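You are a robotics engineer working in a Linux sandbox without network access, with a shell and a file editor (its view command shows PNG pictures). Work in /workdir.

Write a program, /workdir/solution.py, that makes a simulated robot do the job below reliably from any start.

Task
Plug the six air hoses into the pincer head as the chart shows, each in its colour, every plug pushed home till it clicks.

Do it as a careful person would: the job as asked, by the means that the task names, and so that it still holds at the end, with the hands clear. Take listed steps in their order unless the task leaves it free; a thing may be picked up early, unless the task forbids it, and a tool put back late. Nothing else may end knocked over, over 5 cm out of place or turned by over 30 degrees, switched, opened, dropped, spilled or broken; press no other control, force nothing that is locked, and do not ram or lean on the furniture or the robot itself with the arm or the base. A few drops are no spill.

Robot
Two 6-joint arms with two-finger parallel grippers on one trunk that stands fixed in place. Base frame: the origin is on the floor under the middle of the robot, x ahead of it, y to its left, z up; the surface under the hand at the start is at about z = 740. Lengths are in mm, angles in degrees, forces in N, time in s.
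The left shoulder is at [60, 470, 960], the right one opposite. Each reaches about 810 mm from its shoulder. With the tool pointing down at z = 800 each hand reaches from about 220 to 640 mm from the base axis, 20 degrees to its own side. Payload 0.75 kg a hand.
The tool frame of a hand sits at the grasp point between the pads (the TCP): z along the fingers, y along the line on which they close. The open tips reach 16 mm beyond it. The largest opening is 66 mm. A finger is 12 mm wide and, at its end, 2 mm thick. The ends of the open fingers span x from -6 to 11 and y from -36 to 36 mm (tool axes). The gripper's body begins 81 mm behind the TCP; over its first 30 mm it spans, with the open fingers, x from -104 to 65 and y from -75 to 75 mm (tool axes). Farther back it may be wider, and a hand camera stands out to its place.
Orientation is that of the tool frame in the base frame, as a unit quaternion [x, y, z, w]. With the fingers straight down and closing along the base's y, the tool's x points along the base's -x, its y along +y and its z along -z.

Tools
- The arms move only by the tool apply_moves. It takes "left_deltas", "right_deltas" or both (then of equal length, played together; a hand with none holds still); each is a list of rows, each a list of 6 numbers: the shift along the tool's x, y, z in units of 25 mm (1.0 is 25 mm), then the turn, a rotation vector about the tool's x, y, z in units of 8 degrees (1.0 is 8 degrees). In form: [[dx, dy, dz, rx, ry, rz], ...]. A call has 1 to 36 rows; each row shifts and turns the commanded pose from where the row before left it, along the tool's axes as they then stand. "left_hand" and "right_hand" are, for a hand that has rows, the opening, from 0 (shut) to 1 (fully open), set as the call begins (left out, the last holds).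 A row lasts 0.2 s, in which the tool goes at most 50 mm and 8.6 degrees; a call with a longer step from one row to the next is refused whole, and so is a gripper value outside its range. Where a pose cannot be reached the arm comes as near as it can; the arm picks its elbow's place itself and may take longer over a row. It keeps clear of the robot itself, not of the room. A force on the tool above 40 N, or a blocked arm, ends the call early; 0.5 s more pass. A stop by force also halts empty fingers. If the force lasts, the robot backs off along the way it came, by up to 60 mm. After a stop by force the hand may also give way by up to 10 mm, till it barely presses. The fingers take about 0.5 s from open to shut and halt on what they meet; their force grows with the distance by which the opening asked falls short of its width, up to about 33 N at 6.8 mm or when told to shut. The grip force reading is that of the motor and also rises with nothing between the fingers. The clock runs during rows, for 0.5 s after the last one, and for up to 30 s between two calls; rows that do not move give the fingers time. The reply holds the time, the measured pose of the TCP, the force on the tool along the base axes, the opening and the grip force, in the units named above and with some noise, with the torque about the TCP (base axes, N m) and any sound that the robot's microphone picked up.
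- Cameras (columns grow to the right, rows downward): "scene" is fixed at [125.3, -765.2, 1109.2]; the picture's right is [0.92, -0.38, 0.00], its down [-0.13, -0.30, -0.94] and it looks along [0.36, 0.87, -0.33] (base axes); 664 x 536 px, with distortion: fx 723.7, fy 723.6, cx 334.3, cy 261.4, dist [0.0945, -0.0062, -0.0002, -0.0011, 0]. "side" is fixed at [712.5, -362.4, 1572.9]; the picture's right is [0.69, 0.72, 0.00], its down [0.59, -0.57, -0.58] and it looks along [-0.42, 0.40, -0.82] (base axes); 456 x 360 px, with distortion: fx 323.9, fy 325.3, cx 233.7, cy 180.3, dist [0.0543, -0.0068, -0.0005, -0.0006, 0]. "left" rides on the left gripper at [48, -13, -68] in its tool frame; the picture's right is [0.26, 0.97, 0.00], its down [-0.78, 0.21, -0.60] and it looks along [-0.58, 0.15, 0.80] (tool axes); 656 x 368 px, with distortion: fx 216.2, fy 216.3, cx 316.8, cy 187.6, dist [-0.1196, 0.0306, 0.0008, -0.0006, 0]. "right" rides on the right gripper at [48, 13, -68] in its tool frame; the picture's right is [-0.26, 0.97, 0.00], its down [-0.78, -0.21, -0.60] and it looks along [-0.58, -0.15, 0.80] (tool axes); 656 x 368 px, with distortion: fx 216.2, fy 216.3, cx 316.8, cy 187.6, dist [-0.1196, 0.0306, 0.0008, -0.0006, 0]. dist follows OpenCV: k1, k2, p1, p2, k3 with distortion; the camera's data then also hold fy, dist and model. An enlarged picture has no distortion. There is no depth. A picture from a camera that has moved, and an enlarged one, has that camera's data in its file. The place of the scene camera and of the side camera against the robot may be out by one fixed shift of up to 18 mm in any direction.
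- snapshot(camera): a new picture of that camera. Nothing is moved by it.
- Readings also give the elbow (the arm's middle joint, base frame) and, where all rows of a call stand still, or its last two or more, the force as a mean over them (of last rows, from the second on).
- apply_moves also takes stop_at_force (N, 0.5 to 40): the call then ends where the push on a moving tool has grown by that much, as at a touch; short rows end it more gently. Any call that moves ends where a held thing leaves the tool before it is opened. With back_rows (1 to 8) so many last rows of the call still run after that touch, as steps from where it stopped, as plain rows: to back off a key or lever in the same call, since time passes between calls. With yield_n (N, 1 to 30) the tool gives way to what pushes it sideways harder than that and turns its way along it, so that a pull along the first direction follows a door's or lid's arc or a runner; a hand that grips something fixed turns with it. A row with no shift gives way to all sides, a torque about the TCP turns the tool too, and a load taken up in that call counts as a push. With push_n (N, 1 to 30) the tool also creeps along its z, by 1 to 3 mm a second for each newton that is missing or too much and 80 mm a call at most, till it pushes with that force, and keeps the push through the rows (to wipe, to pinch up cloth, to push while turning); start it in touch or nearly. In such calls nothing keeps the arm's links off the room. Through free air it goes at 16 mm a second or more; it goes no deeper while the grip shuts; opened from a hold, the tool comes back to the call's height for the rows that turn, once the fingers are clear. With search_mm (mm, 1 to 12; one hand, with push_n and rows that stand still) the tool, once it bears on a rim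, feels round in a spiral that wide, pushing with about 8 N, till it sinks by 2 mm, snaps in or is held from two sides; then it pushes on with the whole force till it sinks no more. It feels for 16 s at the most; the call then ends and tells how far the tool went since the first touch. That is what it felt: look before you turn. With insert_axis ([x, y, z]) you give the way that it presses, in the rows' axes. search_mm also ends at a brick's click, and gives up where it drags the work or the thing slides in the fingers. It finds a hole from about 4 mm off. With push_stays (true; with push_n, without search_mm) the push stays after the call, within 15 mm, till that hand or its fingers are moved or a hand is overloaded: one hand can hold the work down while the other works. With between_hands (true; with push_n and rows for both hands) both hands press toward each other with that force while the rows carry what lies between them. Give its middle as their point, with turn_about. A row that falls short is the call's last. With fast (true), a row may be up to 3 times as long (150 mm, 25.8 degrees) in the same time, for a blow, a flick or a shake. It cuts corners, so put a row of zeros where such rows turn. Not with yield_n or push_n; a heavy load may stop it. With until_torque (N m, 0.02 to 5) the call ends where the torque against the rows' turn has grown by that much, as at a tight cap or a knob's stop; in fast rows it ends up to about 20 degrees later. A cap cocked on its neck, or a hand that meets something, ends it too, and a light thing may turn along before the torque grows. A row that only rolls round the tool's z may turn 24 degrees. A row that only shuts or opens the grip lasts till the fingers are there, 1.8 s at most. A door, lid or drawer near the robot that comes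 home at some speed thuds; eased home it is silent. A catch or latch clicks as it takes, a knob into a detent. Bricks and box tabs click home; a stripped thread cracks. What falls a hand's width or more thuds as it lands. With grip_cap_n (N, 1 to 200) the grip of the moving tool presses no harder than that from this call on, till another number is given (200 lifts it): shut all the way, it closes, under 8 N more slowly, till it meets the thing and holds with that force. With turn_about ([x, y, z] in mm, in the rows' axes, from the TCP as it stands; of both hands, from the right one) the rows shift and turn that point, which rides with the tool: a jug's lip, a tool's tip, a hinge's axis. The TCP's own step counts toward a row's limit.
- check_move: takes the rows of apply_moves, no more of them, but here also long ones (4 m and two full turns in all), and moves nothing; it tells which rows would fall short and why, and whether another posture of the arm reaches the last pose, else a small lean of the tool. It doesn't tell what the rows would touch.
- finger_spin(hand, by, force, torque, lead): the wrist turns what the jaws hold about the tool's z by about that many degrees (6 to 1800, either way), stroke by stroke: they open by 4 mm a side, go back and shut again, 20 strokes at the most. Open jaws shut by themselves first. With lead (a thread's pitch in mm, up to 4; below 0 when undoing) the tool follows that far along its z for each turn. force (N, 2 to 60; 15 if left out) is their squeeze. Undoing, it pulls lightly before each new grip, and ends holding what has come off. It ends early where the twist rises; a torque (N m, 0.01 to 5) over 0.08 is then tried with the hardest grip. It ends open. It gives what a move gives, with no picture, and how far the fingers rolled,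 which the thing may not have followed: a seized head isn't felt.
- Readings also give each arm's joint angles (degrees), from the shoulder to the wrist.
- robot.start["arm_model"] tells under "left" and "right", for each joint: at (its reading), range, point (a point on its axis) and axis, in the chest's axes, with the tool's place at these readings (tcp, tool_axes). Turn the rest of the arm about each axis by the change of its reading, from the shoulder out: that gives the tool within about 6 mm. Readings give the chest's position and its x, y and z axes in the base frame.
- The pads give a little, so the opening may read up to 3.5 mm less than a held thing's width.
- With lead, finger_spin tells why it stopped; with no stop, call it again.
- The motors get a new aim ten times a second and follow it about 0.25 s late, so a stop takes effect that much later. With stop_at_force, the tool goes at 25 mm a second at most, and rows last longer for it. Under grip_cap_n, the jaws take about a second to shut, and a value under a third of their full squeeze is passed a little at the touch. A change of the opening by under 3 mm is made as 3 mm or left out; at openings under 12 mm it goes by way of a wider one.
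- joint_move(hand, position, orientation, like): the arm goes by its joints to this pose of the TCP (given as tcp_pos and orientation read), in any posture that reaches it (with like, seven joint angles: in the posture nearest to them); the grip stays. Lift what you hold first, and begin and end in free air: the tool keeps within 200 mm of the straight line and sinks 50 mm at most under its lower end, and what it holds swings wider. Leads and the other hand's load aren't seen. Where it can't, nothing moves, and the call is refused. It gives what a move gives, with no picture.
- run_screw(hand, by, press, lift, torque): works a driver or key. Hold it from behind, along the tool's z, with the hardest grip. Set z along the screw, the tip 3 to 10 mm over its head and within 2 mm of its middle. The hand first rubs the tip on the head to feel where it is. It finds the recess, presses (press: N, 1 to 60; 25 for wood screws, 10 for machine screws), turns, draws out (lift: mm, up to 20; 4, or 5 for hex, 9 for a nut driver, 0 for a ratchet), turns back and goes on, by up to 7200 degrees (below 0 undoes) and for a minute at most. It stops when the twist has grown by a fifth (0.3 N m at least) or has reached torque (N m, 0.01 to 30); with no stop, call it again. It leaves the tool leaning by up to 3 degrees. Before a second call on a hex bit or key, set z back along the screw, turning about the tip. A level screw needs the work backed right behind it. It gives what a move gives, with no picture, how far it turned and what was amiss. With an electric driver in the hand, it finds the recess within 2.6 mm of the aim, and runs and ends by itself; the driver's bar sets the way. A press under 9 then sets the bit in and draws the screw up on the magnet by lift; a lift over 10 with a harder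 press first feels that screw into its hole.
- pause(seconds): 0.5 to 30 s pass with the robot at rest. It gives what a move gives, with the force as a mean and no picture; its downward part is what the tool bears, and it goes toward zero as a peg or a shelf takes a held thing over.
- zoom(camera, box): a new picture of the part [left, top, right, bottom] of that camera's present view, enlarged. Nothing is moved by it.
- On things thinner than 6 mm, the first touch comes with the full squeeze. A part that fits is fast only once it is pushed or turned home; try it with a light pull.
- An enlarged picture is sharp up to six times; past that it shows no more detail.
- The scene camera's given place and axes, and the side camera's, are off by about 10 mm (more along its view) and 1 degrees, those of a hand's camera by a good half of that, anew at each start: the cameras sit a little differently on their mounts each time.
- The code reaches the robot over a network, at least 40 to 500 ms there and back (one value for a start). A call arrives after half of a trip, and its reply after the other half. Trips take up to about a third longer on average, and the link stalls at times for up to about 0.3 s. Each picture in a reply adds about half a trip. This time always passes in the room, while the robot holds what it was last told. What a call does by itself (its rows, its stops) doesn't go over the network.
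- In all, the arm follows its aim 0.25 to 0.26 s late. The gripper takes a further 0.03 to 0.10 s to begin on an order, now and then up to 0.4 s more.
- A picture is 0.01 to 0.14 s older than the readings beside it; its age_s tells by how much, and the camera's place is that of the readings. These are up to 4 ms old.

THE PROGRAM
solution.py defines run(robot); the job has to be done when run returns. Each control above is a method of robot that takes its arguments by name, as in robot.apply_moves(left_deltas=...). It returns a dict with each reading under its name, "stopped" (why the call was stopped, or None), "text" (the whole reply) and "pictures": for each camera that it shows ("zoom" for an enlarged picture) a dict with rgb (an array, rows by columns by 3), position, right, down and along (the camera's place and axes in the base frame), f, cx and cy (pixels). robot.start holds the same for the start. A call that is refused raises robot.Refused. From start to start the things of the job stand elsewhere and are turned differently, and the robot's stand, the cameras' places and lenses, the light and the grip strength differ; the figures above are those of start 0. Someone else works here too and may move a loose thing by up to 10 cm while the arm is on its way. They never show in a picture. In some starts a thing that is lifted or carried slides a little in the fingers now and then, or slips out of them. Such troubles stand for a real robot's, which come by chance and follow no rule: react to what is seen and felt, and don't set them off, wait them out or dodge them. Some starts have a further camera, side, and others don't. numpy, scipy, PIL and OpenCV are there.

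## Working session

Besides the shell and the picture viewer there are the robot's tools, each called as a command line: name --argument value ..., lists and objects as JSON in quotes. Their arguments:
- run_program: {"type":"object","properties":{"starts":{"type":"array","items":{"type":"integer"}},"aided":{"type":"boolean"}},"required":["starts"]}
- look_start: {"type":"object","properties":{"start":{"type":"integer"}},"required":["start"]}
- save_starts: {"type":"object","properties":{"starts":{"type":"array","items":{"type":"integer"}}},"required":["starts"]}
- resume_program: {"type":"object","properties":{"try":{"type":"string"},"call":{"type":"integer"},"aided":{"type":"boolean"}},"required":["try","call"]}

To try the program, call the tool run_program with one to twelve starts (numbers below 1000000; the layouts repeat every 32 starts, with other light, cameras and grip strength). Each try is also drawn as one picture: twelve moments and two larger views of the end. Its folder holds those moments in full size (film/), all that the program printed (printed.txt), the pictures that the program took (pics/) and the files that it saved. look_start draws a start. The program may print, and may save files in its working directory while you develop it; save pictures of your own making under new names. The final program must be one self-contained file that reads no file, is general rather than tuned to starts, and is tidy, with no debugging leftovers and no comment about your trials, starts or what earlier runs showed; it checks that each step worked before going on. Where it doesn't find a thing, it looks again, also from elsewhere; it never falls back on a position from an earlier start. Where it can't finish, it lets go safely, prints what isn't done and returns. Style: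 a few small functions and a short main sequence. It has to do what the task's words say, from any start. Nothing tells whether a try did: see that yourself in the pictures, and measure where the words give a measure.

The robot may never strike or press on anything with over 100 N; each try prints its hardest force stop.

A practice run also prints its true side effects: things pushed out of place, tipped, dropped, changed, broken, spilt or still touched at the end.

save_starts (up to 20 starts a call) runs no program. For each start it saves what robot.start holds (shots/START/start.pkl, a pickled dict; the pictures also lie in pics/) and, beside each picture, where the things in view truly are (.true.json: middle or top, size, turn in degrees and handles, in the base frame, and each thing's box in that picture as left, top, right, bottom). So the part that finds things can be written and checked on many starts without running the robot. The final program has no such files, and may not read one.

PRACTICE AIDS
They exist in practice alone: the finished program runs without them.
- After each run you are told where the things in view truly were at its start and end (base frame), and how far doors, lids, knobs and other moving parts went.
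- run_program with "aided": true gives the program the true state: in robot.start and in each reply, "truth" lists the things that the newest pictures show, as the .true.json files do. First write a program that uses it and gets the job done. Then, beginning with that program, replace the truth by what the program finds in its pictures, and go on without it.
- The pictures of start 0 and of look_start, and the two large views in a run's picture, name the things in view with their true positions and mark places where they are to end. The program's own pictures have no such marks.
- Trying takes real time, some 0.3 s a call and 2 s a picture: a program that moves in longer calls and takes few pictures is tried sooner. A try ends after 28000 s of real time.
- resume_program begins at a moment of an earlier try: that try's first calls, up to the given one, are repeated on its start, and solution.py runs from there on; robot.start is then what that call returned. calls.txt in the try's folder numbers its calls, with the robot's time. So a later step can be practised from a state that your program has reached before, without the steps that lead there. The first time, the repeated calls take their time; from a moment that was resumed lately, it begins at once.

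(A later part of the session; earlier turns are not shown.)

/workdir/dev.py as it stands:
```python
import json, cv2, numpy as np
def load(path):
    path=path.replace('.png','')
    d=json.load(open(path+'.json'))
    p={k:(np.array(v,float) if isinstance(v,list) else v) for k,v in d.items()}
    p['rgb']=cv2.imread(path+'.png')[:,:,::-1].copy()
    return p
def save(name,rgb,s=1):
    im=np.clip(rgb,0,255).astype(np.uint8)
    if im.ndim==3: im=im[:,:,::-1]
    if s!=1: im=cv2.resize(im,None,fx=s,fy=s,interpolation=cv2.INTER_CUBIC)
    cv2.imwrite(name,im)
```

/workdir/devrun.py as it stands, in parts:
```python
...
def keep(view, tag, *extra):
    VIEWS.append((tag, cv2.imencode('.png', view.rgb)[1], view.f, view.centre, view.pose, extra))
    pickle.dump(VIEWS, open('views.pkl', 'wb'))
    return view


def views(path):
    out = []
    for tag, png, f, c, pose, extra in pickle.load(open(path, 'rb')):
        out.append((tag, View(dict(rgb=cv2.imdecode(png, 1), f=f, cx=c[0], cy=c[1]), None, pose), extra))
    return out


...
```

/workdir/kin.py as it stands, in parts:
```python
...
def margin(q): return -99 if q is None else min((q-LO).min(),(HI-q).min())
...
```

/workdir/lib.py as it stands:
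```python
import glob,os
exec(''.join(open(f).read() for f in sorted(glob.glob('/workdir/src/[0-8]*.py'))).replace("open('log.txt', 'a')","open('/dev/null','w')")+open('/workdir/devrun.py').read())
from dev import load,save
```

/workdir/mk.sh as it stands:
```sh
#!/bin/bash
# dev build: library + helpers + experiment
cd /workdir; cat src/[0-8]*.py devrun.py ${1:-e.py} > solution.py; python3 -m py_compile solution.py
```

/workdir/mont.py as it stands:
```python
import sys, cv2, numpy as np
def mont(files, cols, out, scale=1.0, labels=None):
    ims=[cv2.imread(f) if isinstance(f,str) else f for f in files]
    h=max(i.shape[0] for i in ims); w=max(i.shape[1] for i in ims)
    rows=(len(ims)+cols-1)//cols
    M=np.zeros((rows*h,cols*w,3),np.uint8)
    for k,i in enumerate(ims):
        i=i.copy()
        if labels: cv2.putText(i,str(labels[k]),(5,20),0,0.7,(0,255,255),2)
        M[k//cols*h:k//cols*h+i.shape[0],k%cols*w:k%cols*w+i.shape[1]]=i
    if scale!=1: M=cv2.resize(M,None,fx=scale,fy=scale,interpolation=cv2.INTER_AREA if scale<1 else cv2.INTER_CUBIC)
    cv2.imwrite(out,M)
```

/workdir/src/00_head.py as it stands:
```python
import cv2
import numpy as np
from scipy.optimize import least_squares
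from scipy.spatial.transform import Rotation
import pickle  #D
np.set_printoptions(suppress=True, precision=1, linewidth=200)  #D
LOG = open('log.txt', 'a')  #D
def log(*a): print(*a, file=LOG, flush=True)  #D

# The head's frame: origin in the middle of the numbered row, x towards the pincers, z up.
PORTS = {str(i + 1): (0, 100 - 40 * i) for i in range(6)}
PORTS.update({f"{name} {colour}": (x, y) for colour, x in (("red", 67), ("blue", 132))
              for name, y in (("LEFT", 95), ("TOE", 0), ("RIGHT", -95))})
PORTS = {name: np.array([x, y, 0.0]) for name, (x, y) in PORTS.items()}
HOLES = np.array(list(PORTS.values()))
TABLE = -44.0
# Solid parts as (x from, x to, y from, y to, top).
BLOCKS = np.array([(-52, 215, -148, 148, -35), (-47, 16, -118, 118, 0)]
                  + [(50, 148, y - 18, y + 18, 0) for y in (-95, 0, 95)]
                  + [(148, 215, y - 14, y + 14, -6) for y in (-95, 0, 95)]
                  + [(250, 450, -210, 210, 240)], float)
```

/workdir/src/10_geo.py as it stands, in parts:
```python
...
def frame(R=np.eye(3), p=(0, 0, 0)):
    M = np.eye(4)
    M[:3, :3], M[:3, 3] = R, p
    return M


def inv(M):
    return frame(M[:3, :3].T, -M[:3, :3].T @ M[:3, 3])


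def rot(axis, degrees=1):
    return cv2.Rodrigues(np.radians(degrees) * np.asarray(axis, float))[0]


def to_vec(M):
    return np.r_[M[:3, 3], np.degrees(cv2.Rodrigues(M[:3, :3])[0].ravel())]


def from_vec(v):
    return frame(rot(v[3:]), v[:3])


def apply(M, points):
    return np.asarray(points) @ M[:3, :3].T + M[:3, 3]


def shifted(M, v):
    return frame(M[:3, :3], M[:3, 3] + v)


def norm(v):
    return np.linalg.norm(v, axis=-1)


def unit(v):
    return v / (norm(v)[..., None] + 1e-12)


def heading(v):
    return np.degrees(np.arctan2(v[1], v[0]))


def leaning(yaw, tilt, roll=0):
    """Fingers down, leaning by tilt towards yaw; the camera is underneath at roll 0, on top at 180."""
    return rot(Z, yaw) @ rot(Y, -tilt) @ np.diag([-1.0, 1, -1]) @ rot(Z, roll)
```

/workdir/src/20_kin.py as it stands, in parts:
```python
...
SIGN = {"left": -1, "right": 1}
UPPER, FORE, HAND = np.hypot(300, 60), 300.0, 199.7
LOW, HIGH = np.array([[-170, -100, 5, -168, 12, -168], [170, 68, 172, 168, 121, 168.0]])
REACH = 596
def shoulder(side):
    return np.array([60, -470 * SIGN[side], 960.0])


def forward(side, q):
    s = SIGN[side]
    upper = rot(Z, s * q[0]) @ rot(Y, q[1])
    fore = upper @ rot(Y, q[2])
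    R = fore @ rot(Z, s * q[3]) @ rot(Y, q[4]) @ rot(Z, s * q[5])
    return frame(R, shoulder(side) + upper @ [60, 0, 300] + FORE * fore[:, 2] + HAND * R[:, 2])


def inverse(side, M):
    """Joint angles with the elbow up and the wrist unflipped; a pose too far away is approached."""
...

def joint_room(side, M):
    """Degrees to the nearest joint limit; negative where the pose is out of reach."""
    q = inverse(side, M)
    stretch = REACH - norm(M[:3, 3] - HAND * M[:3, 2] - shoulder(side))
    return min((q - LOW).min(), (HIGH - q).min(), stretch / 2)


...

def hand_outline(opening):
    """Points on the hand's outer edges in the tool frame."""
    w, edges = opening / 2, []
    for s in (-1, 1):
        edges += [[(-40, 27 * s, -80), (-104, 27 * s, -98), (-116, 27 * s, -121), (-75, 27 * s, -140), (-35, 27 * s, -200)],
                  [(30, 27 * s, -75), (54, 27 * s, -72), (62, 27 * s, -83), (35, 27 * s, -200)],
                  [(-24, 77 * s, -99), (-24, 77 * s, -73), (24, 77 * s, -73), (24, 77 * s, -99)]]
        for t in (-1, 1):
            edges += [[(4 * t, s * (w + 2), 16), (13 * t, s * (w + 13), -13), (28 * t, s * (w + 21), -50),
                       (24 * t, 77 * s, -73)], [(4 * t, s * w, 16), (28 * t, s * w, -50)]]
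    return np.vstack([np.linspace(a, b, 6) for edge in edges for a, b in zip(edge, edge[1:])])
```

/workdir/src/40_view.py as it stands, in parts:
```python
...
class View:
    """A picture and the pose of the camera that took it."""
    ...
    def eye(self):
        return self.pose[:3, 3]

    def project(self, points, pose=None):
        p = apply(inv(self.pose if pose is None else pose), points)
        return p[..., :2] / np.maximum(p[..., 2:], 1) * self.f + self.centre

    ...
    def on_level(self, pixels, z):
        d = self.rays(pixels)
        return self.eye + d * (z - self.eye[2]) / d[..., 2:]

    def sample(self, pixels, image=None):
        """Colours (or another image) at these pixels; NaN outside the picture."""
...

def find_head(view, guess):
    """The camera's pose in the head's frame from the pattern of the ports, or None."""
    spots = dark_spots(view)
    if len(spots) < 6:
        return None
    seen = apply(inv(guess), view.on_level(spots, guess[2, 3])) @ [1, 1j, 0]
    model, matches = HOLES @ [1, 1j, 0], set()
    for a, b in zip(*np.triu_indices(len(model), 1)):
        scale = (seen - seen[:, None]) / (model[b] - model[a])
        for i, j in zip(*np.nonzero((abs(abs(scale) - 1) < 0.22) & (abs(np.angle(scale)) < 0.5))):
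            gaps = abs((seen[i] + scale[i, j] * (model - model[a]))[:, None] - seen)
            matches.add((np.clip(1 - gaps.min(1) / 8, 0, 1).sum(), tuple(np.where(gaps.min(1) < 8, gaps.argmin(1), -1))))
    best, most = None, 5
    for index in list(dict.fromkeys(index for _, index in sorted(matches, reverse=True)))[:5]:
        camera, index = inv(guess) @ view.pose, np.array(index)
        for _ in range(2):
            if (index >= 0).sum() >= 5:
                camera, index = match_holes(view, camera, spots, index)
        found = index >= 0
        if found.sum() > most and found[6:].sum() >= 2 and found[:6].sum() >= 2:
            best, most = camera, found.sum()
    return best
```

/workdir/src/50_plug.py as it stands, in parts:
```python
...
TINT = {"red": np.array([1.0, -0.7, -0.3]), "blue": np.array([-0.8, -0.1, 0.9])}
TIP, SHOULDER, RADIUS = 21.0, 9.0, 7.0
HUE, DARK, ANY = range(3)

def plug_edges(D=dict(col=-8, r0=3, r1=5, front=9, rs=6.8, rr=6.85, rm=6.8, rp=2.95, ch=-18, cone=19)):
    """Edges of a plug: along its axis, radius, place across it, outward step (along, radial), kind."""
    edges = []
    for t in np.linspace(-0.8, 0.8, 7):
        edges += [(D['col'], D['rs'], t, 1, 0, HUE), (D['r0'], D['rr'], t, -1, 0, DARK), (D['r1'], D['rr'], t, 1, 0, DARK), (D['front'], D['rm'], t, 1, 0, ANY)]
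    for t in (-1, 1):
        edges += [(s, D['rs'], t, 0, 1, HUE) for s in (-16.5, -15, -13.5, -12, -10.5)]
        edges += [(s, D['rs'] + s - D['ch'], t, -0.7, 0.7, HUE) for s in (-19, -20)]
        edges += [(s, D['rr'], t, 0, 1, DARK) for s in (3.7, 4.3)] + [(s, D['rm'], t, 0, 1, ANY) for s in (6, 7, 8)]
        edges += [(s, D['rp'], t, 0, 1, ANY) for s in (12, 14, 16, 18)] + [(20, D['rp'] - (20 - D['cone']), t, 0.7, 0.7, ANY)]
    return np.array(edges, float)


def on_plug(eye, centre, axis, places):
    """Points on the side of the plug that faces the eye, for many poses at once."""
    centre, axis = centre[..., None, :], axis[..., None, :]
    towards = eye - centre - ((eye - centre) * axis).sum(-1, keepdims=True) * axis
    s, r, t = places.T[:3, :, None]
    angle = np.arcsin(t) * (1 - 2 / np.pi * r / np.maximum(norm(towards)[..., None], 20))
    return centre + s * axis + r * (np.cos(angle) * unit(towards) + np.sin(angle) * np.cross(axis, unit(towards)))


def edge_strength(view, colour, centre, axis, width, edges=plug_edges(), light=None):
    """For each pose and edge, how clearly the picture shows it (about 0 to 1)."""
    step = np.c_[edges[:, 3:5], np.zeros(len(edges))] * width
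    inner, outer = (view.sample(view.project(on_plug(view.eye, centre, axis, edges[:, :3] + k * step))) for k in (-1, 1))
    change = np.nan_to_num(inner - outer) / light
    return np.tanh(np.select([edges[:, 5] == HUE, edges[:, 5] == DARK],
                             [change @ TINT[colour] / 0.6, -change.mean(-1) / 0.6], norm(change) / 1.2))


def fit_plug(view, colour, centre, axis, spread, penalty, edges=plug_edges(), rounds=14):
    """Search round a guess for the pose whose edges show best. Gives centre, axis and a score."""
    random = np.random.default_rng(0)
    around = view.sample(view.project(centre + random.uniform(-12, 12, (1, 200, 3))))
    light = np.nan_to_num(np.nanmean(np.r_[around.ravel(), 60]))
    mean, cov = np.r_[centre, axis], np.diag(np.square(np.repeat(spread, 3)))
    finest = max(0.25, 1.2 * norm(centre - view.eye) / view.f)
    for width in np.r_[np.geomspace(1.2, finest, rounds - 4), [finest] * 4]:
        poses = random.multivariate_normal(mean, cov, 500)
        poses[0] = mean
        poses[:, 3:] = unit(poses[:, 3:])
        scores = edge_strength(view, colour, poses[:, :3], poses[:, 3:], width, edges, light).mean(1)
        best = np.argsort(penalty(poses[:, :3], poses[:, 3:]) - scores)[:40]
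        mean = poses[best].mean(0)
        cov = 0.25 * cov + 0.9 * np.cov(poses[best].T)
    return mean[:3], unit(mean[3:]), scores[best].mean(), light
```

```bash
cd /workdir; python3 - <<'E'
import re
def sub(f,a,b,n=1):
    s=open(f).read(); assert a in s,(f,a); open(f,'w').write(s.replace(a,b))
sub('src/00_head.py','TABLE = -44.0','TABLE = -43.0')
s=open('src/20_kin.py').read()
s=s[:s.index('def joint_room')]+s[s.index('def hand_outline'):]; open('src/20_kin.py','w').write(s)
s=open('src/50_plug.py').read()
a=s.index('def plug_edges'); b=s.index('def on_plug')
s=s[:a]+'''def plug_edges():
    """Edges of a plug: along its axis, radius, place across it, outward step (along, radial), kind."""
    edges = []
    for t in np.linspace(-0.8, 0.8, 7):
        edges += [(s, RADIUS, t, out, 0, kind) for s, out, kind in ((-8, 1, HUE), (3, -1, DARK), (5, 1, DARK), (9, 1, ANY))]
    for t in (-1, 1):
        edges += [(s, RADIUS, t, 0, 1, HUE) for s in (-16.5, -15, -13, -11, -9.5)]
        edges += [(s, RADIUS + s + 18, t, -0.7, 0.7, HUE) for s in (-19, -20)]
        edges += [(s, RADIUS, t, 0, 1, DARK) for s in (3.7, 4.3)] + [(s, RADIUS, t, 0, 1, ANY) for s in (6, 7, 8)]
        edges += [(s, 2.95, t, 0, 1, ANY) for s in (12, 14, 16, 18)] + [(20, 2, t, 0.7, 0.7, ANY)]
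    return np.array(edges, float)


'''+s[b:]
s=s.replace('21.0, 9.0, 7.0','21.0, 9.0, 6.8').replace('rounds=14','rounds=20').replace(', scores[best].mean(), light',', scores[best].mean()')
s+='''

def find_hole(view, point):
    """Where the picture shows the port expected at point, and how much of its rim is in sight."""
    grid = np.arange(-4, 4.1, 0.2)
    middles = point + np.stack(np.meshgrid(grid, grid, [0]), -1).reshape(-1, 1, 3)
    rim = np.array([rot(Z, a) @ X for a in range(0, 360, 15)])
    inner, outer = (np.nan_to_num(view.sample(view.project(middles + r * rim)).min(-1)) for r in (2.9, 4.3))
    contrast = np.tanh((outer - inner) / (np.median(outer) + 5) / 0.3)
    score = contrast.mean(1)
    top = score > score.max() - 0.03
    ray = unit(middles[top].mean((0, 1)) - view.eye)
    return view.eye + ray * (ray @ (point - view.eye)), (contrast[score.argmax()] > 0.25).mean()
'''
open('src/50_plug.py','w').write(s)
E
cat > src/30_arm.py <<'E'


# ---------------------------------------------------------------- arms

class Trouble(Exception):
    """A step did not work out."""


def camera_pose(picture):
    U, _, V = np.linalg.svd(np.array([picture["right"], picture["down"], picture["along"]]).T)
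    return frame(U @ V, picture["position"])


class Arm:
    """One arm in the head's frame. Its true pose is the reading corrected by the calibration."""

    def __init__(self, robot, side):
        self.robot, self.side, self.sign = robot, side, SIGN[side]
        self.lens = robot.start["pictures"][side]
        self.read(robot.start)
        self.base, self.offsets = frame(p=(-400, 0, TABLE - 740)), np.zeros(6)
        self.mount = self.nominal_mount = inv(forward(side, self.reading)) @ camera_pose(self.lens)

    def read(self, reply):
        turn = Rotation.from_quat(reply[self.side + "_orientation"]).as_matrix()
        self.reading = inverse(self.side, frame(turn, reply[self.side + "_tcp_pos"]))
        self.force = np.array(reply.get(self.side + "_mean force", reply[self.side + "_contact_force"]))
        self.torque = np.array(reply[self.side + "_wrist_torque"])
        self.width = reply[self.side + "_gripper_width"]
        self.reply = reply

    @property
    def q(self):
        return self.reading + self.offsets

    @property
    def pose(self):
        return self.at(self.q)

    def at(self, q):
        return self.base @ forward(self.side, q)

    def joints(self, M):
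        return inverse(self.side, inv(self.base) @ M)

    def room(self, M):
        """Degrees to the nearest joint limit; negative where the pose is out of reach."""
        reading = self.joints(M) - self.offsets
        stretch = REACH - norm(apply(inv(self.base) @ M, -HAND * Z) - shoulder(self.side))
        return min((reading - LOW).min(), (HIGH - reading).min(), stretch / 2)

    def with_wrist(self, q, position):
        """Keep the wrist angles of q and bring the TCP to position with the first three joints."""
        q = q.copy()
        for _ in range(10):
            q[:3] += 0.7 * (self.joints(frame(self.at(q)[:3, :3], position)) - q)[:3]
        return q

    def play(self, waypoints, opening=None, still=1, step=30, **options):
        """Run through joint waypoints. Starting from the measured pose takes up what the joints lag."""
        rows, q0 = [], self.reading
        for q1 in np.reshape(waypoints, (-1, 6)) - self.offsets:
            gap = to_vec(inv(forward(self.side, q0)) @ forward(self.side, q1))
            n = int(max(norm(gap[:3]) / step, norm(gap[3:]) / 6.5, abs(q1 - q0).max() / 10)) + 1
            poses = [forward(self.side, q) for q in np.linspace(q0, q1, n + 1)]
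            rows += [(to_vec(inv(a) @ b) / [25, 25, 25, 8, 8, 8]).tolist() for a, b in zip(poses, poses[1:])]
            q0 = q1
        rows += [[0.0] * 6] * still
        if opening is not None:
            options[self.side + "_hand"] = opening / 66
        for i in range(0, len(rows), 36):
            self.read(self.robot.apply_moves(**{self.side + "_deltas": rows[i:i + 36]}, **options))
            if self.reply["stopped"]:
                break
        odd = [l for l in self.reply['text'].split('\n') if not l.startswith(('time_s', 'left_', 'right_', 'chest', 'left joints', 'right joints'))]  #D
        log('  ', self.side[0], self.reply['time_s'], 'p', self.pose[:3, 3], 'e', self.pose[:3, 3] - self.at(q0 + self.offsets)[:3, 3], 'F', self.force, 'q', self.q.round().astype(int), 'w', self.width, self.reply['stopped'] or '', *odd)  #D

    def straight(self, M, **options):
        """Move the TCP along a straight line."""
        gap = to_vec(inv(self.pose) @ M)
        n = int(max(norm(gap[:3]) / 20, norm(gap[3:]) / 6)) + 1
        self.play([self.joints(self.pose @ from_vec(gap * k / n)) for k in range(1, n + 1)], **options)

    def settle(self, M, tolerance=1.0, tries=6):
        """Reach M precisely. Every joint arrives the way it turns in a descent, so its friction repeats."""
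        q = self.joints(M)
        rise = self.joints(shifted(M, 8 * Z)) - q
        back = q + rise + np.where(abs(rise) > 0.05, np.sign(rise), -1) * [1.2, 1.0, 0.9, 1.0, 1.0, 1.0]
        for attempt in range(tries):
            self.play([back, back, *np.linspace(back, q, 4)])
            if norm((self.pose[:3, 3] - M[:3, 3]) * [1, 1, 0.6]) < tolerance:
                break

    def zoom(self, box):
        """An undistorted picture with the calibrated camera pose."""
        picture = self.robot.zoom(camera=self.side, box=[int(b) for b in box])["pictures"]["zoom"]
        reading = inverse(self.side, camera_pose(picture) @ inv(self.nominal_mount))
        return View(picture, reading, self.at(reading + self.offsets) @ self.mount)

    def look(self, point, radius):
        """An enlarged picture round a point."""
        p = apply(inv(self.pose @ self.mount), point)
        rows, columns = self.lens["rgb"].shape[:2]
        half = np.clip(radius * self.lens["f"] / p[2], 55, 240) * np.array([1, rows / columns])
        middle = p[:2] / p[2] * self.lens["f"] + [self.lens["cx"], self.lens["cy"]]
        middle = np.clip(middle, half, [columns, rows] - half)
        return self.zoom(np.r_[middle - half, middle + half])
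E
cat > src/60_cell.py <<'E'


# ---------------------------------------------------------------- moving about

def ground(points, plugged=(), margin=0):
    """Height of what stands under these points, the solids grown sideways by margin."""
    plugs = [(x - 7, x + 7, y - 7, y + 7, 31) for x, y, _ in (PORTS[name] for name in plugged)]
    boxes = np.vstack([BLOCKS, np.reshape(plugs, (-1, 5))])
    p = np.asarray(points)[..., None, :2]
    inside = ((p > boxes[:, [0, 2]] - margin) & (p < boxes[:, [1, 3]] + margin)).all(-1)
    return np.where(inside, boxes[:, 4], TABLE).max(-1)


def clearance(M, plugged=(), opening=24, margin=8, behind=np.inf):
    """Height of the hand above the things under it; parts ahead of tool z = behind are left out."""
    outline = hand_outline(opening)
    points = apply(M, outline[outline[:, 2] < behind])
    return (points[:, 2] - ground(points, plugged, margin)).min()


def travel(arm, M, plugged=(), gap=25, **options):
    """Go to M through free air: the TCP on a straight line, raised where the hand needs it."""
    q0, q1, p0 = arm.q, arm.joints(M), arm.pose[:3, 3]
    n = int(max(norm(M[:3, 3] - p0) / 25, abs(q1 - q0).max() / 6)) + 2
    joints, line = np.linspace(q0, q1, n), np.linspace(p0, M[:3, 3], n)
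    lack = [gap - clearance(arm.at(arm.with_wrist(q, p)), plugged, arm.width, 20) for q, p in zip(joints, line)]
    steps = abs(np.arange(n) - np.arange(n)[:, None])
    lift = np.clip((lack - 15.0 * np.maximum(steps - 1, 0)).max(1), 0, None)
    log('travel', n, 'lift', lift.max().round(), lift[0].round(), lift[-1].round())  #D
    path = [arm.with_wrist(q, p + up * Z) for q, p, up in zip(joints, line, lift)]
    arm.play(path[int(lift[0] < 1):] + [q1], **options)


def park(arm, plugged=()):
    travel(arm, arm.base @ frame(leaning(20 * arm.sign, 0), (300, -420 * arm.sign, 1000)), plugged, gap=60)


# ---------------------------------------------------------------- calibration

def locate_head(arms):
    """Find the head roughly and make it the origin for both arms. Gives the arm that saw it."""
    for side, x, y in (("left", 0, 40), ("right", 0, -40), ("left", 70, 110), ("right", 70, -110),
                       ("left", -60, 0), ("right", -60, 0)):
        arm = arms[side]
        travel(arm, frame(leaning(20 * arm.sign, 10), (x, y, 170)), opening=66, still=3)
        view = arm.zoom([100, 0, 540, 250])
        camera = find_head(view)
        if camera is not None:
            change = camera @ inv(view.pose)
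            for each in arms.values():
                each.base = frame(rot(Z, heading(change[:2, 0])), change[:3, 3] * [1, 1, 0]) @ each.base
            return arm
        park(arm)
    raise Trouble("the pincer head was not found")


def facing(arm, R, point, distance):
    """The tool pose with turn R whose camera sees the point in the part of its view free of fingers."""
    return frame(R, point - R @ apply(arm.mount, distance * unit(np.array([0, -0.35, 1]))))


def calibrate(arm):
    """Look at the ports from many sides; fit the arm's base, joint offsets and camera mount to that."""
    sightings = []
    for yaw, tilt, roll in ((-30, 5, 0), (0, 30, 0), (0, 0, 0), (20, -20, 0), (50, 10, 0), (80, 30, 0), (90, 0, 0),
                            (110, 15, 0), (130, 25, 0), (130, 10, 180), (130, 40, 180), (100, 20, 180),
                            (95, 45, 180), (70, 40, 180), (0, 45, 180), (-10, 25, 180)):
        poses = [facing(arm, leaning(yaw * arm.sign, tilt, roll), np.array([x, y * arm.sign, 0]), distance)
                 for x, y, distance in ((50, -10, 190), (40, -40, 170), (40, -60, 210), (30, -70, 160), (0, -100, 190))]
        poses = [M for M in poses if arm.room(M) > 3 and clearance(M, (), 66, 30) > 50]
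        if poses:
            travel(arm, poses[0], gap=55, opening=66, still=3)
            view = arm.zoom([110, 0, 530, 236])
            sightings.append((view.reading, find_head(view)))
    log('sight', [int(c is not None) for r, c in sightings])  #D
    sightings = [(reading, camera) for reading, camera in sightings if camera is not None]
    if len(sightings) < 4:
        raise Trouble(f"the {arm.side} hand's camera did not see the head often enough")

    def residuals(x):
        gaps = [to_vec(inv(from_vec(x[:6]) @ arm.base @ forward(arm.side, reading + x[6:12])
                           @ arm.nominal_mount @ from_vec(x[12:])) @ camera) for reading, camera in sightings]
        likely = [30, 30, 5, 0.5, 0.5, 5] + [1, 1, 1, 2, 2, 2] + [6, 6, 8, 0.8, 0.8, 0.8]
        return np.r_[np.ravel(np.multiply(gaps, [5, 5, 5, 20, 20, 20])), x / likely]

    fit = least_squares(residuals, np.zeros(18), loss="soft_l1", f_scale=2)
    x = fit.x
    arm.base, arm.offsets, arm.mount = from_vec(x[:6]) @ arm.base, x[6:12], arm.nominal_mount @ from_vec(x[12:])
    log('cal', arm.side, len(sightings), inv(arm.base)[:3, 3], x, 'res %.2f %.2f' % (np.median(abs(fit.fun[:-18])) / 5, abs(fit.fun[:-18]).max() / 5))  #D


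def set_up(arms):
    for arm in arms.values():
        park(arm)
    first = locate_head(arms)
    for arm in sorted(arms.values(), key=lambda a: a is not first):
        calibrate(arm)
        park(arm)
E
python3 - <<'E'
def sub(f,a,b):
    s=open(f).read(); assert a in s,(f,a); open(f,'w').write(s.replace(a,b))
f='/workdir/src/40_view.py'
sub(f,'def find_head(view, guess):','def find_head(view):')
sub(f,'apply(inv(guess), view.on_level(spots, guess[2, 3])) @ [1, 1j, 0]','view.on_level(spots, 0) @ [1, 1j, 0]')
sub(f,'inv(guess) @ view.pose, np','view.pose, np')
s=open('/workdir/devrun.py').read()
s='''

FIXED = {}


def dump(arms, name='st.pkl', extra=None):
    pickle.dump(({s: (a.base, a.offsets, a.mount, a.nominal_mount, {k: a.lens[k] for k in ('rgb', 'f', 'cx', 'cy', 'position', 'right', 'down', 'along')}) for s, a in arms.items()}, FIXED, extra), open(name, 'wb'))


def restore(robot, name):
    st, fixed, extra = pickle.load(open(name, 'rb')); FIXED.update(fixed)
    robot.start['pictures'] = {s: v[4] for s, v in st.items()}
    arms = {s: Arm(robot, s) for s in SIGN}
    for s, a in arms.items(): a.base, a.offsets, a.mount, a.nominal_mount, _ = st[s]
    return arms if extra is None else (arms, extra)


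def fresh(robot):
    FIXED.update({k: {n: v[n] for n in ('rgb', 'f', 'cx', 'cy', 'position', 'right', 'down', 'along')} for k, v in robot.start['pictures'].items() if k in ('side', 'scene')})
    return {s: Arm(robot, s) for s in SIGN}


def peek(arm, c, half=200, cam=None):
    cam = cam or ('side' if 'side' in FIXED else 'scene'); c = apply(inv(arm.base), np.array(c, float))
    sc = FIXED[cam]; u = View(sc, None, camera_pose(sc)).project(c); k = half * sc['f'] / norm(c - sc['position']); h, w = sc['rgb'].shape[:2]
    return arm.robot.zoom(camera=cam, box=[max(0, int(u[0] - k)), max(0, int(u[1] - .8 * k)), min(w, int(u[0] + k)), min(h, int(u[1] + .8 * k))])
'''+s[s.index('\n\nVIEWS'):]
open('/workdir/devrun.py','w').write(s)
E
cat > e.py <<'E'


def run(robot):
    arms = fresh(robot); set_up(arms); dump(arms)
    for arm in arms.values():
        for y, z in ((360, 150), (230, 150)):
            for x in (50, 20, -10, -40):
                M = frame(leaning(arm.sign * 90, 42, 180), (x, -arm.sign * y, z))
                if arm.room(M) > 2: break
            travel(arm, M, still=3, opening=66)
            keep(arm.zoom([90, 0, 566, 268]), 'survey')
        park(arm)
E
./mk.sh
```

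```text
(no output)
```

run_program --starts '[6,18]' --aided true

```text
start 6: the program ran to its end; ended at 231 s after 83 calls; force stops 0; side effects: none; picture: runs/015_start6/film.png
truly, at the start (base frame, mm): blue air hose middle [341.0, 289.0, 743.0]; blue hose plug middle [280.0, 208.0, 747.0], turned -25.0 degrees; blue hose plug middle [320.0, 190.0, 747.0], turned -24.0 degrees; red air hose middle [413.0, 308.0, 743.0]; red hose plug middle [376.0, 214.0, 747.0], turned -8.0 degrees; red hose plug middle [420.0, 207.0, 747.0], turned 172.0 degrees; red air hose middle [531.0, 245.0, 743.0]; red hose plug middle [472.0, 164.0, 747.0], turned -23.0 degrees; red hose plug middle [512.0, 146.0, 747.0], turned 156.0 degrees; red air hose middle [255.0, -331.0, 743.0]; red hose plug middle [254.0, -230.0, 747.0], turned 166.0 degrees; red hose plug middle [298.0, -239.0, 747.0], turned 167.0 degrees; blue air hose middle [409.0, -411.0, 743.0]; blue hose plug middle [382.0, -314.0, 747.0], turned 172.0 degrees; blue hose plug middle [426.0, -311.0, 747.0], turned 3.0 degrees; blue air hose middle [527.0, -355.0, 743.0]
truly, at the end (base frame, mm): blue air hose middle [341.0, 289.0, 743.0]; blue hose plug middle [280.0, 208.0, 747.0], turned -25.0 degrees; blue hose plug middle [320.0, 190.0, 747.0], turned -24.0 degrees; red air hose middle [413.0, 308.0, 743.0]; red hose plug middle [376.0, 214.0, 747.0], turned -8.0 degrees; red hose plug middle [420.0, 207.0, 747.0], turned 172.0 degrees; red air hose middle [531.0, 245.0, 743.0]; red hose plug middle [472.0, 164.0, 747.0], turned -23.0 degrees; red hose plug middle [512.0, 146.0, 747.0], turned 156.0 degrees; red air hose middle [255.0, -331.0, 743.0]; red hose plug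 middle [254.0, -230.0, 747.0], turned 166.0 degrees; red hose plug middle [298.0, -239.0, 747.0], turned 167.0 degrees; blue air hose middle [409.0, -411.0, 743.0]; blue hose plug middle [382.0, -314.0, 747.0], turned 172.0 degrees; blue hose plug middle [426.0, -311.0, 747.0], turned 3.0 degrees; blue air hose middle [527.0, -355.0, 743.0]

start 18: the program ran to its end; ended at 209 s after 83 calls; force stops 0; side effects: none; picture: runs/015_start18/film.png
truly, at the start (base frame, mm): blue air hose middle [259.0, 260.0, 743.0]; blue hose plug middle [255.0, 158.0, 747.0], turned 11.0 degrees; blue hose plug middle [298.0, 166.0, 747.0], turned 11.0 degrees; red air hose middle [397.0, 313.0, 743.0]; red hose plug middle [417.0, 214.0, 747.0], turned 25.0 degrees; red hose plug middle [457.0, 232.0, 747.0], turned -156.0 degrees; red air hose middle [683.0, 300.0, 743.0]; red hose plug middle [623.0, 219.0, 747.0], turned -23.0 degrees; red hose plug middle [663.0, 201.0, 747.0], turned 156.0 degrees; red air hose middle [248.0, -240.0, 743.0]; red hose plug middle [253.0, -139.0, 747.0], turned 160.0 degrees; red hose plug middle [296.0, -150.0, 747.0], turned 164.0 degrees; blue air hose middle [386.0, -333.0, 743.0]; blue hose plug middle [378.0, -232.0, 747.0], turned 161.0 degrees; blue hose plug middle [422.0, -239.0, 747.0], turned -8.0 degrees; blue air hose middle [600.0, -312.0, 743.0]
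truly, at the end (base frame, mm): blue air hose middle [259.0, 260.0, 743.0]; blue hose plug middle [255.0, 158.0, 747.0], turned 11.0 degrees; blue hose plug middle [298.0, 166.0, 747.0], turned 11.0 degrees; red air hose middle [397.0, 313.0, 743.0]; red hose plug middle [417.0, 214.0, 747.0], turned 25.0 degrees; red hose plug middle [457.0, 232.0, 747.0], turned -156.0 degrees; red air hose middle [683.0, 300.0, 743.0]; red hose plug middle [623.0, 219.0, 747.0], turned -23.0 degrees; red hose plug middle [663.0, 201.0, 747.0], turned 156.0 degrees; red air hose middle [248.0, -240.0, 743.0]; red hose plug middle [253.0, -139.0, 747.0], turned 160.0 degrees; red hose plug middle [296.0, -150.0, 747.0], turned 164.0 degrees; blue air hose middle [386.0, -333.0, 743.0]; blue hose plug middle [378.0, -232.0, 747.0], turned 161.0 degrees; blue hose plug middle [422.0, -239.0, 747.0], turned -8.0 degrees; blue air hose middle [600.0, -312.0, 743.0]
```

```bash
cd /workdir; grep -hE "^(cal|sight)" runs/015*/log.txt; tail -1 runs/015*/calls.txt; cat > t.py <<'E'
from lib import *
from mont import mont
I=[v.rgb[...,::-1] for f in sorted(glob.glob('runs/015*/views.pkl')) for t,v,e in views(f) if t=='survey']
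mont(I,2,'v/a.png',.8)
E
python3 t.py
```

```text
sight [1, 1, 1, 0, 1, 1, 1, 1, 1, 1, 1, 1, 1, 1, 1, 1]
cal left 15 [399.6   6.9 788.5] [-27.8  -4.3  -5.3   0.3   0.6  -4.3   0.4  -0.4  -0.   -4.4  -0.5   4.9   0.    0.9  -0.1  -0.7   0.2  -0.5] res 0.11 1.09
sight [1, 1, 1, 0, 1, 1, 1, 1, 1, 1, 1, 1, 1, 1, 1, 1]
cal right 15 [391.3  -6.1 781.4] [-19.5   8.    1.6   0.   -0.   -2.8   0.1   0.2   0.1  -2.5   0.4   1.   -1.1  -0.2   6.9  -0.    0.    0.2] res 0.13 0.66
sight [1, 1, 1, 1, 1, 1, 1, 1, 1, 1, 1, 1, 1, 1, 1]
cal left 15 [340.4 -53.5 783.1] [ 9.6  5.7 -0.1 -0.1  0.1  1.2 -0.2 -0.1 -0.1  1.3 -0.9 -1.2  1.5 -1.5 -7.6  0.1 -0.2  0.1] res 0.12 0.57
sight [1, 1, 1, 1, 1, 1, 1, 1, 1, 1, 1, 1, 1, 1, 1, 1]
cal right 16 [336.8 -46.2 779.5] [13.2 -1.8  3.5  0.3 -0.1  0.4 -0.1 -0.   0.3  1.8 -1.3 -0.7 -2.3 -1.1  8.1 -0.3 -0.1 -0.2] res 0.08 0.58tail: option used in invalid context -- 1
```

View /workdir/v/a.png

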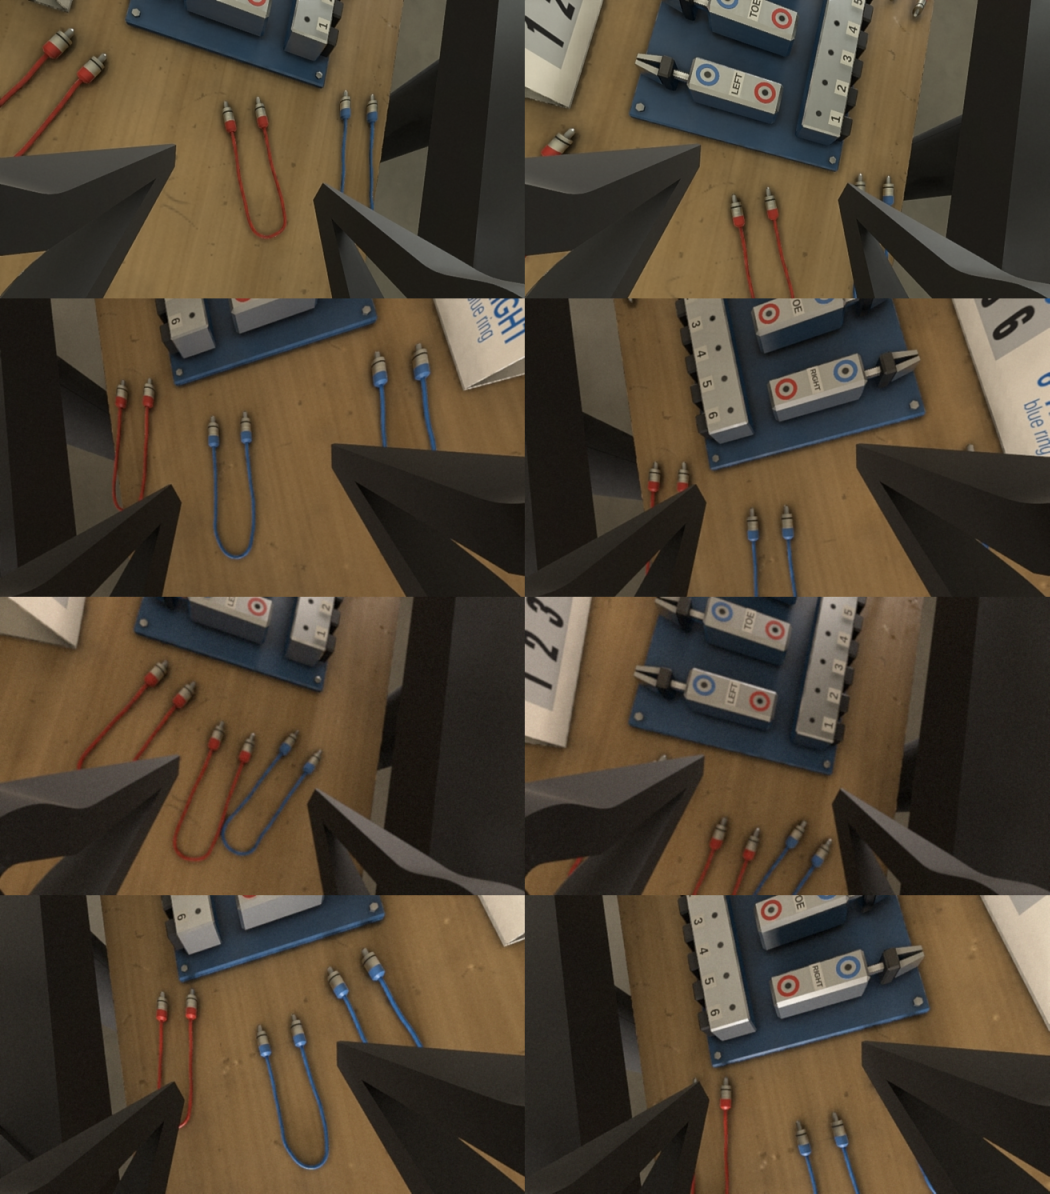

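```bash
cd /workdir; cat > src/65_find.py <<'E'


# ---------------------------------------------------------------- finding loose plugs

class Plug:
    def __init__(self, colour, centre, axis, score):
        self.colour, self.centre, self.axis, self.score = colour, centre, axis, score

    def at(self, s):
        return self.centre + s * self.axis
    def __repr__(self): return f'{self.colour}{self.centre}h{heading(self.axis):.0f}p{np.degrees(np.arcsin(self.axis[2])):.0f}s{self.score:.2f}'  #D


def sleeve_spots(view, colour):
    """Pixels where there is a patch of this colour as thick as a plug's sleeve."""
    scale = view.f / (view.eye[2] - TABLE)
    tint = np.clip(view.smooth @ TINT[colour] / np.percentile(view.smooth, 75), 0, None).astype(np.float32)
    disc = lambda mm: cv2.getStructuringElement(cv2.MORPH_ELLIPSE, (int(mm * scale) | 1,) * 2)
    thick = cv2.morphologyEx(tint, cv2.MORPH_OPEN, disc(6))
    patch = cv2.GaussianBlur(thick - cv2.morphologyEx(thick, cv2.MORPH_OPEN, disc(24)), (0, 0), 2 * scale)
    rows, columns = np.nonzero((patch == cv2.dilate(patch, disc(16))) & (patch > 0.06))
    return np.c_[columns, rows][np.argsort(-patch[rows, columns])[:14]]


def resting(centres, axes):
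    """A mild penalty for poses in which a plug would not lie flat on what is under it."""
    return 0.03 * np.tanh(abs(centres[:, 2] - ground(centres) - RADIUS) / 4) + 0.03 * np.tanh(abs(axes[:, 2]) / 0.1)


def plug_at(view, colour, pixel):
    """The best lying plug whose sleeve is at this pixel."""
    sleeves = [view.on_level(pixel, level + RADIUS) for level in (0, -35, TABLE)]
    sleeve = next((p for p in sleeves if ground(p, (), 3) + RADIUS >= p[2] - 1), sleeves[-1])
    poses = np.array([np.r_[sleeve + rot(Z, a) @ [13.5 + along, across, 0], rot(Z, a) @ X]
                      for a in range(0, 360, 12) for along in (-3, -1.5, 0, 1.5, 3) for across in (-2, 0, 2)])
    best = poses[edge_strength(view, colour, poses[:, :3], poses[:, 3:], 1.3).mean(1).argmax()]
    return Plug(colour, *fit_plug(view, colour, best[:3], best[3:], (1.5, 0.1), resting, rounds=10))
E
python3 - <<'E'
def sub(f,a,b):
    s=open(f).read(); assert a in s,(f,a); open(f,'w').write(s.replace(a,b))
f='/workdir/src/50_plug.py'
sub(f,"""width, edges=plug_edges(), light=None):""","""width, edges=plug_edges()):""")
sub(f,"""    change = np.nan_to_num(inner - outer) / light
""","""    change = np.nan_to_num(inner - outer) / (np.nan_to_num(inner + outer).mean() / 2 + 5)
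""")
sub(f,"""    around = view.sample(view.project(centre + random.uniform(-12, 12, (1, 200, 3))))
    light = np.nan_to_num(np.nanmean(np.r_[around.ravel(), 60]))
""","")
sub(f,"width, edges, light)","width, edges)")
sub(f,"np.geomspace(1.2, finest","np.geomspace(max(1.2, finest), finest")
E
cat > t.py <<'E'
from lib import *
from mont import mont
import time
I=[]
for f in sorted(glob.glob('runs/015*/views.pkl')):
  for t,v,e in views(f):
    im=v.rgb.copy(); t0=time.time(); o=[]
    for col in TINT:
        for u in sleeve_spots(v,col):
            p=plug_at(v,col,u); o.append(round(p.score,2))
            a,b=v.project([p.at(-21),p.at(21)]).astype(int); c=(0,255,0) if p.score>.25 else (255,0,255)
            cv2.arrowedLine(im,tuple(a),tuple(b),c,1,16); cv2.putText(im,'%d'%(100*p.score),tuple(u+[8,8]),0,.45,c)
    I.append(im[...,::-1]); print(round(time.time()-t0,1),end=' ')
mont(I[:6],2,'v/a.png',1)
E
python3 t.py
```

```text
2.2 2.9 2.9 2.9 2.8 3.0 3.0 3.0 
```

View /workdir/v/a.png

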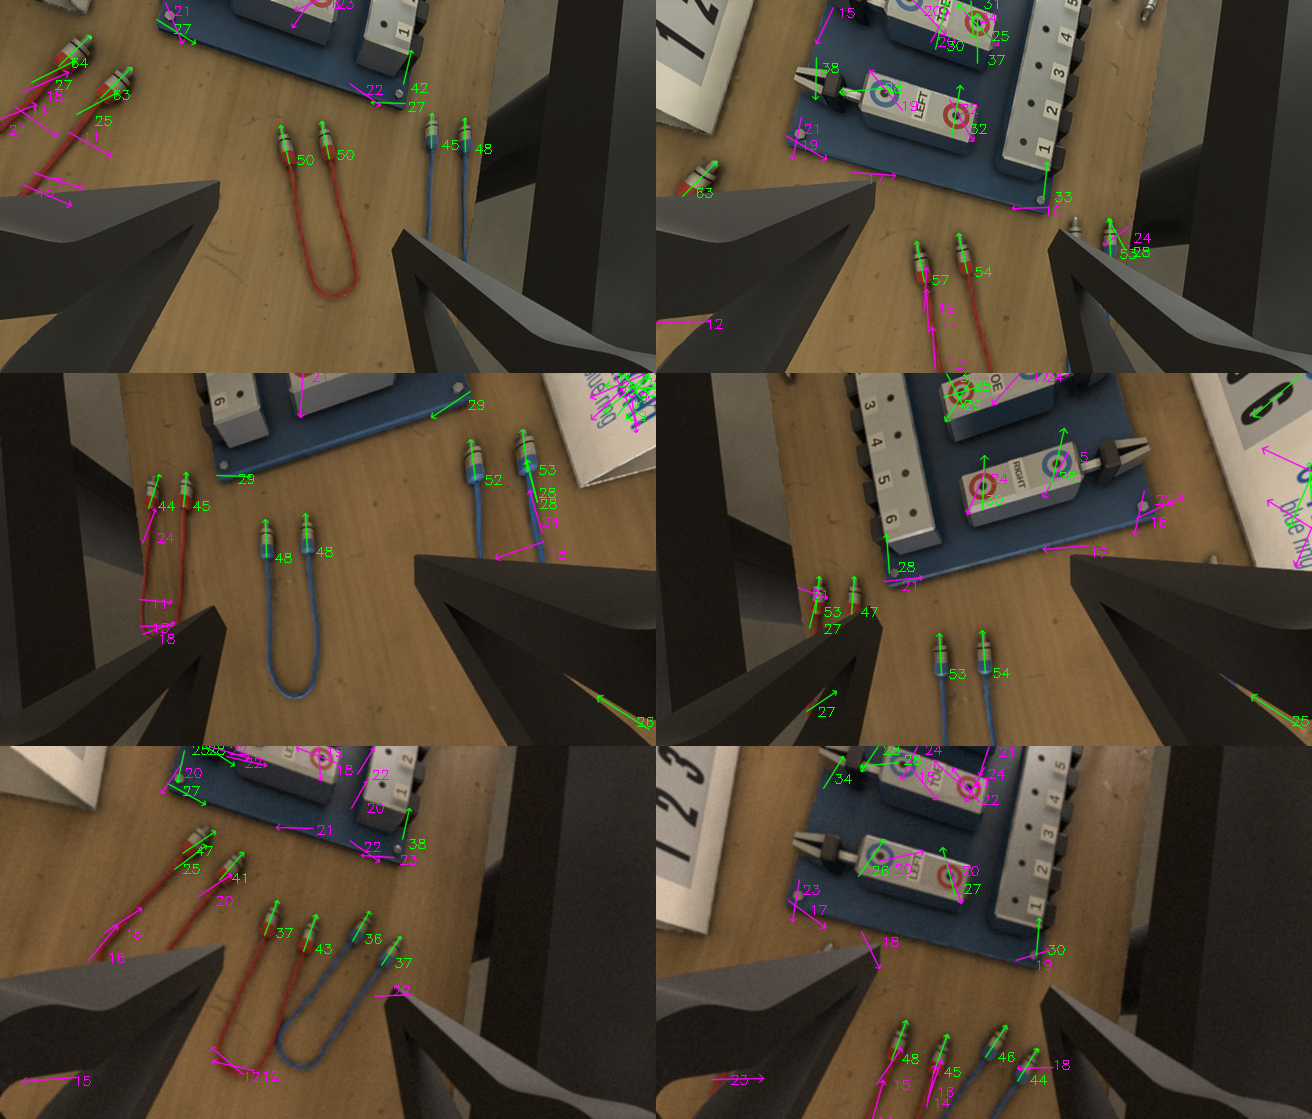

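```bash
cd /workdir; grep -n zoom runs/015_start6/calls.txt | tail -5; cat > src/70_pick.py <<'E'


# ---------------------------------------------------------------- picking

GRIP_AT, GRIP_DEPTH, OPENING = -5.0, 11.5, 26


def grasp_pose(plug, lean, bank, roll):
    """The tool leans by lean towards the plug's tip and is banked about the plug's axis."""
    pitch = np.degrees(np.arcsin(plug.axis[2]))
    R = rot(plug.axis, bank) @ leaning(heading(plug.axis), lean + pitch, roll)
    return frame(R, plug.at(GRIP_AT) - GRIP_DEPTH * R[:, 2])


def in_hand(arm, plug):
    """Measure the held plug anew. It is given and returned in the tool frame."""
    view = arm.look(apply(arm.pose, plug.centre), 46)
    return measure_held(view, arm, plug), view


def measure_held(view, arm, plug):
    tool = arm.at(view.reading + arm.offsets)
    between_pads = lambda centres, axes: ((apply(inv(tool), centres)[:, 1] / 8) ** 2 + (axes @ tool[:3, 1] / 0.3) ** 2)
    fits = [fit_plug(view, plug.colour, apply(tool, plug.centre), tool[:3, :3] @ plug.axis, spread, between_pads)
            for spread in ((1, 0.03), (2.5, 0.1), (4, 0.2))]
    centre, axis, score = max(fits, key=lambda fit: fit[2])
    plug = Plug(plug.colour, apply(inv(tool), centre), axis @ tool[:3, :3], score)
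    log('held', plug.centre, 'tip', plug.at(TIP), 'ang %.1f %.1f' % (heading(plug.axis[[0, 2]]), np.degrees(plug.axis[1])), [round(f[2], 2) for f in fits])  #D
    keep(view, 'held', plug.colour, centre, axis)  #D
    return plug


def pick(arm, plug, style, plugged):
    travel(arm, shifted(grasp_pose(plug, *style), 30 * Z), plugged, gap=15, opening=OPENING, still=3)
    view = arm.look(plug.centre, 50)
    plug = Plug(plug.colour, *fit_plug(view, plug.colour, plug.centre, plug.axis, (3, 0.1), resting))
    log('near', plug); keep(view, 'near', plug.colour, plug.centre, plug.axis)  #D
    M = grasp_pose(plug, *style)
    arm.settle(shifted(M, 16 * Z), 1.3)
    arm.straight(M, step=5)
    arm.play([], opening=0, still=5)
    held = Plug(plug.colour, apply(inv(arm.pose), plug.centre), plug.axis @ arm.pose[:3, :3], 1)
    log('expect', held.centre, held.at(TIP))  #D
    in_hand(arm, held)  #D
    arm.straight(shifted(arm.pose, 50 * Z), step=15, still=2)
    return in_hand(arm, held)[0]


def upright(held, yaw, tip):
    """The tool pose, leaning towards yaw, that stands the held plug upright with its tip at this point."""
    R = leaning(yaw, 90 - heading(held.axis[[0, 2]]))
    R = rot(np.degrees(np.cross(R @ held.axis, -Z))) @ R
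    return frame(R, tip - R @ held.at(TIP))
E
cat > e.py <<'E'


def run(robot):
    arms = restore(robot, '/workdir/runs/015_start6/st.pkl'); arm = arms['left']
    travel(arm, frame(leaning(-90, 42, 180), (50, 360, 150)), still=3)
    v = arm.zoom([90, 0, 566, 268])
    P = [plug_at(v, 'red', u) for u in sleeve_spots(v, 'red')]; P = [p for p in P if p.score > .35]; log(P)
    p = min(P, key=lambda p: norm(p.centre[:2] - [130, 215]))
    held = pick(arm, p, (42, 0, 180), ())
    hole = PORTS['TOE red']
    for yaw in range(0, -120, -15): M = upright(held, yaw, hole); log(yaw, arm.joints(M), arm.room(M))
    yaw = -90
    travel(arm, upright(held, yaw, hole + 25 * Z), gap=12, still=2)
    peek(arm, [80, 100, 0], 250)
    for h in (8, 3):
        arm.settle(upright(held, yaw, hole + h * Z))
        v = arm.look(hole + 18 * Z, 62)
        held = measure_held(v, arm, held); hole, seen = find_hole(v, PORTS['TOE red']); log('hole', hole - PORTS['TOE red'], seen, 'tip', apply(arm.pose, held.at(TIP)) - hole)
    peek(arm, hole, 60)
    dump(arms, 'st2.pkl', (held.centre, held.axis, hole))
    arm.settle(upright(held, yaw, hole + 2.5 * Z))
    for h in (-3, -8, -12, -12, -12, -12, -12, -12):
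        arm.straight(upright(held, yaw, hole + h * Z), step=2, still=3); log('tip', apply(arm.pose, held.at(TIP)) - hole, arm.torque)
        if h > -10: peek(arm, hole, 60)
    peek(arm, hole, 60); in_hand(arm, held)
E
./mk.sh
```

```text
72:72 184.8 s zoom
75:75 201.3 s zoom
77:77 205.0 s zoom
80:80 220.2 s zoom
82:82 223.9 s zoom
```

resume_program --try "runs/015_start6" --call 73 --aided true

```text
start 6: the program ran to its end; ended at 280 s after 39 calls; force stops 0; side effects: wh plug2a is still touched; wh red hose2 is still touched; picture: runs/016_start6/film.png
truly, at the start (base frame, mm): blue air hose middle [341.0, 289.0, 743.0]; blue hose plug middle [280.0, 208.0, 747.0], turned -25.0 degrees; blue hose plug middle [320.0, 190.0, 747.0], turned -24.0 degrees; red air hose middle [413.0, 308.0, 743.0]; red hose plug middle [376.0, 214.0, 747.0], turned -8.0 degrees; red hose plug middle [420.0, 207.0, 747.0], turned 172.0 degrees; red air hose middle [531.0, 245.0, 743.0]; red hose plug middle [472.0, 164.0, 747.0], turned -23.0 degrees; red hose plug middle [512.0, 146.0, 747.0], turned 156.0 degrees; red air hose middle [255.0, -331.0, 743.0]; red hose plug middle [254.0, -230.0, 747.0], turned 166.0 degrees; red hose plug middle [298.0, -239.0, 747.0], turned 167.0 degrees; blue air hose middle [409.0, -411.0, 743.0]; blue hose plug middle [382.0, -314.0, 747.0], turned 172.0 degrees; blue hose plug middle [426.0, -311.0, 747.0], turned 3.0 degrees; blue air hose middle [527.0, -355.0, 743.0]
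truly, at the end (base frame, mm): blue air hose middle [341.0, 289.0, 743.0]; blue hose plug middle [280.0, 208.0, 747.0], turned -25.0 degrees; blue hose plug middle [320.0, 190.0, 747.0], turned -24.0 degrees; red air hose middle [413.0, 308.0, 743.0]; red hose plug middle [376.0, 214.0, 747.0], turned -8.0 degrees; red hose plug middle [420.0, 207.0, 747.0], turned 172.0 degrees; red air hose middle [489.0, 9.0, 828.0]; red hose plug middle [407.0, -45.0, 801.0], turned 90.0 degrees; red hose plug middle [523.0, 104.0, 753.0], turned -175.0 degrees; red air hose middle [255.0, -331.0, 743.0]; red hose plug middle [254.0, -230.0, 747.0], turned 166.0 degrees; red hose plug middle [298.0, -239.0, 747.0], turned 167.0 degrees; blue air hose middle [409.0, -411.0, 743.0]; blue hose plug middle [382.0, -314.0, 747.0], turned 172.0 degrees; blue hose plug middle [426.0, -311.0, 747.0], turned 3.0 degrees; blue air hose middle [527.0, -355.0, 743.0]
```

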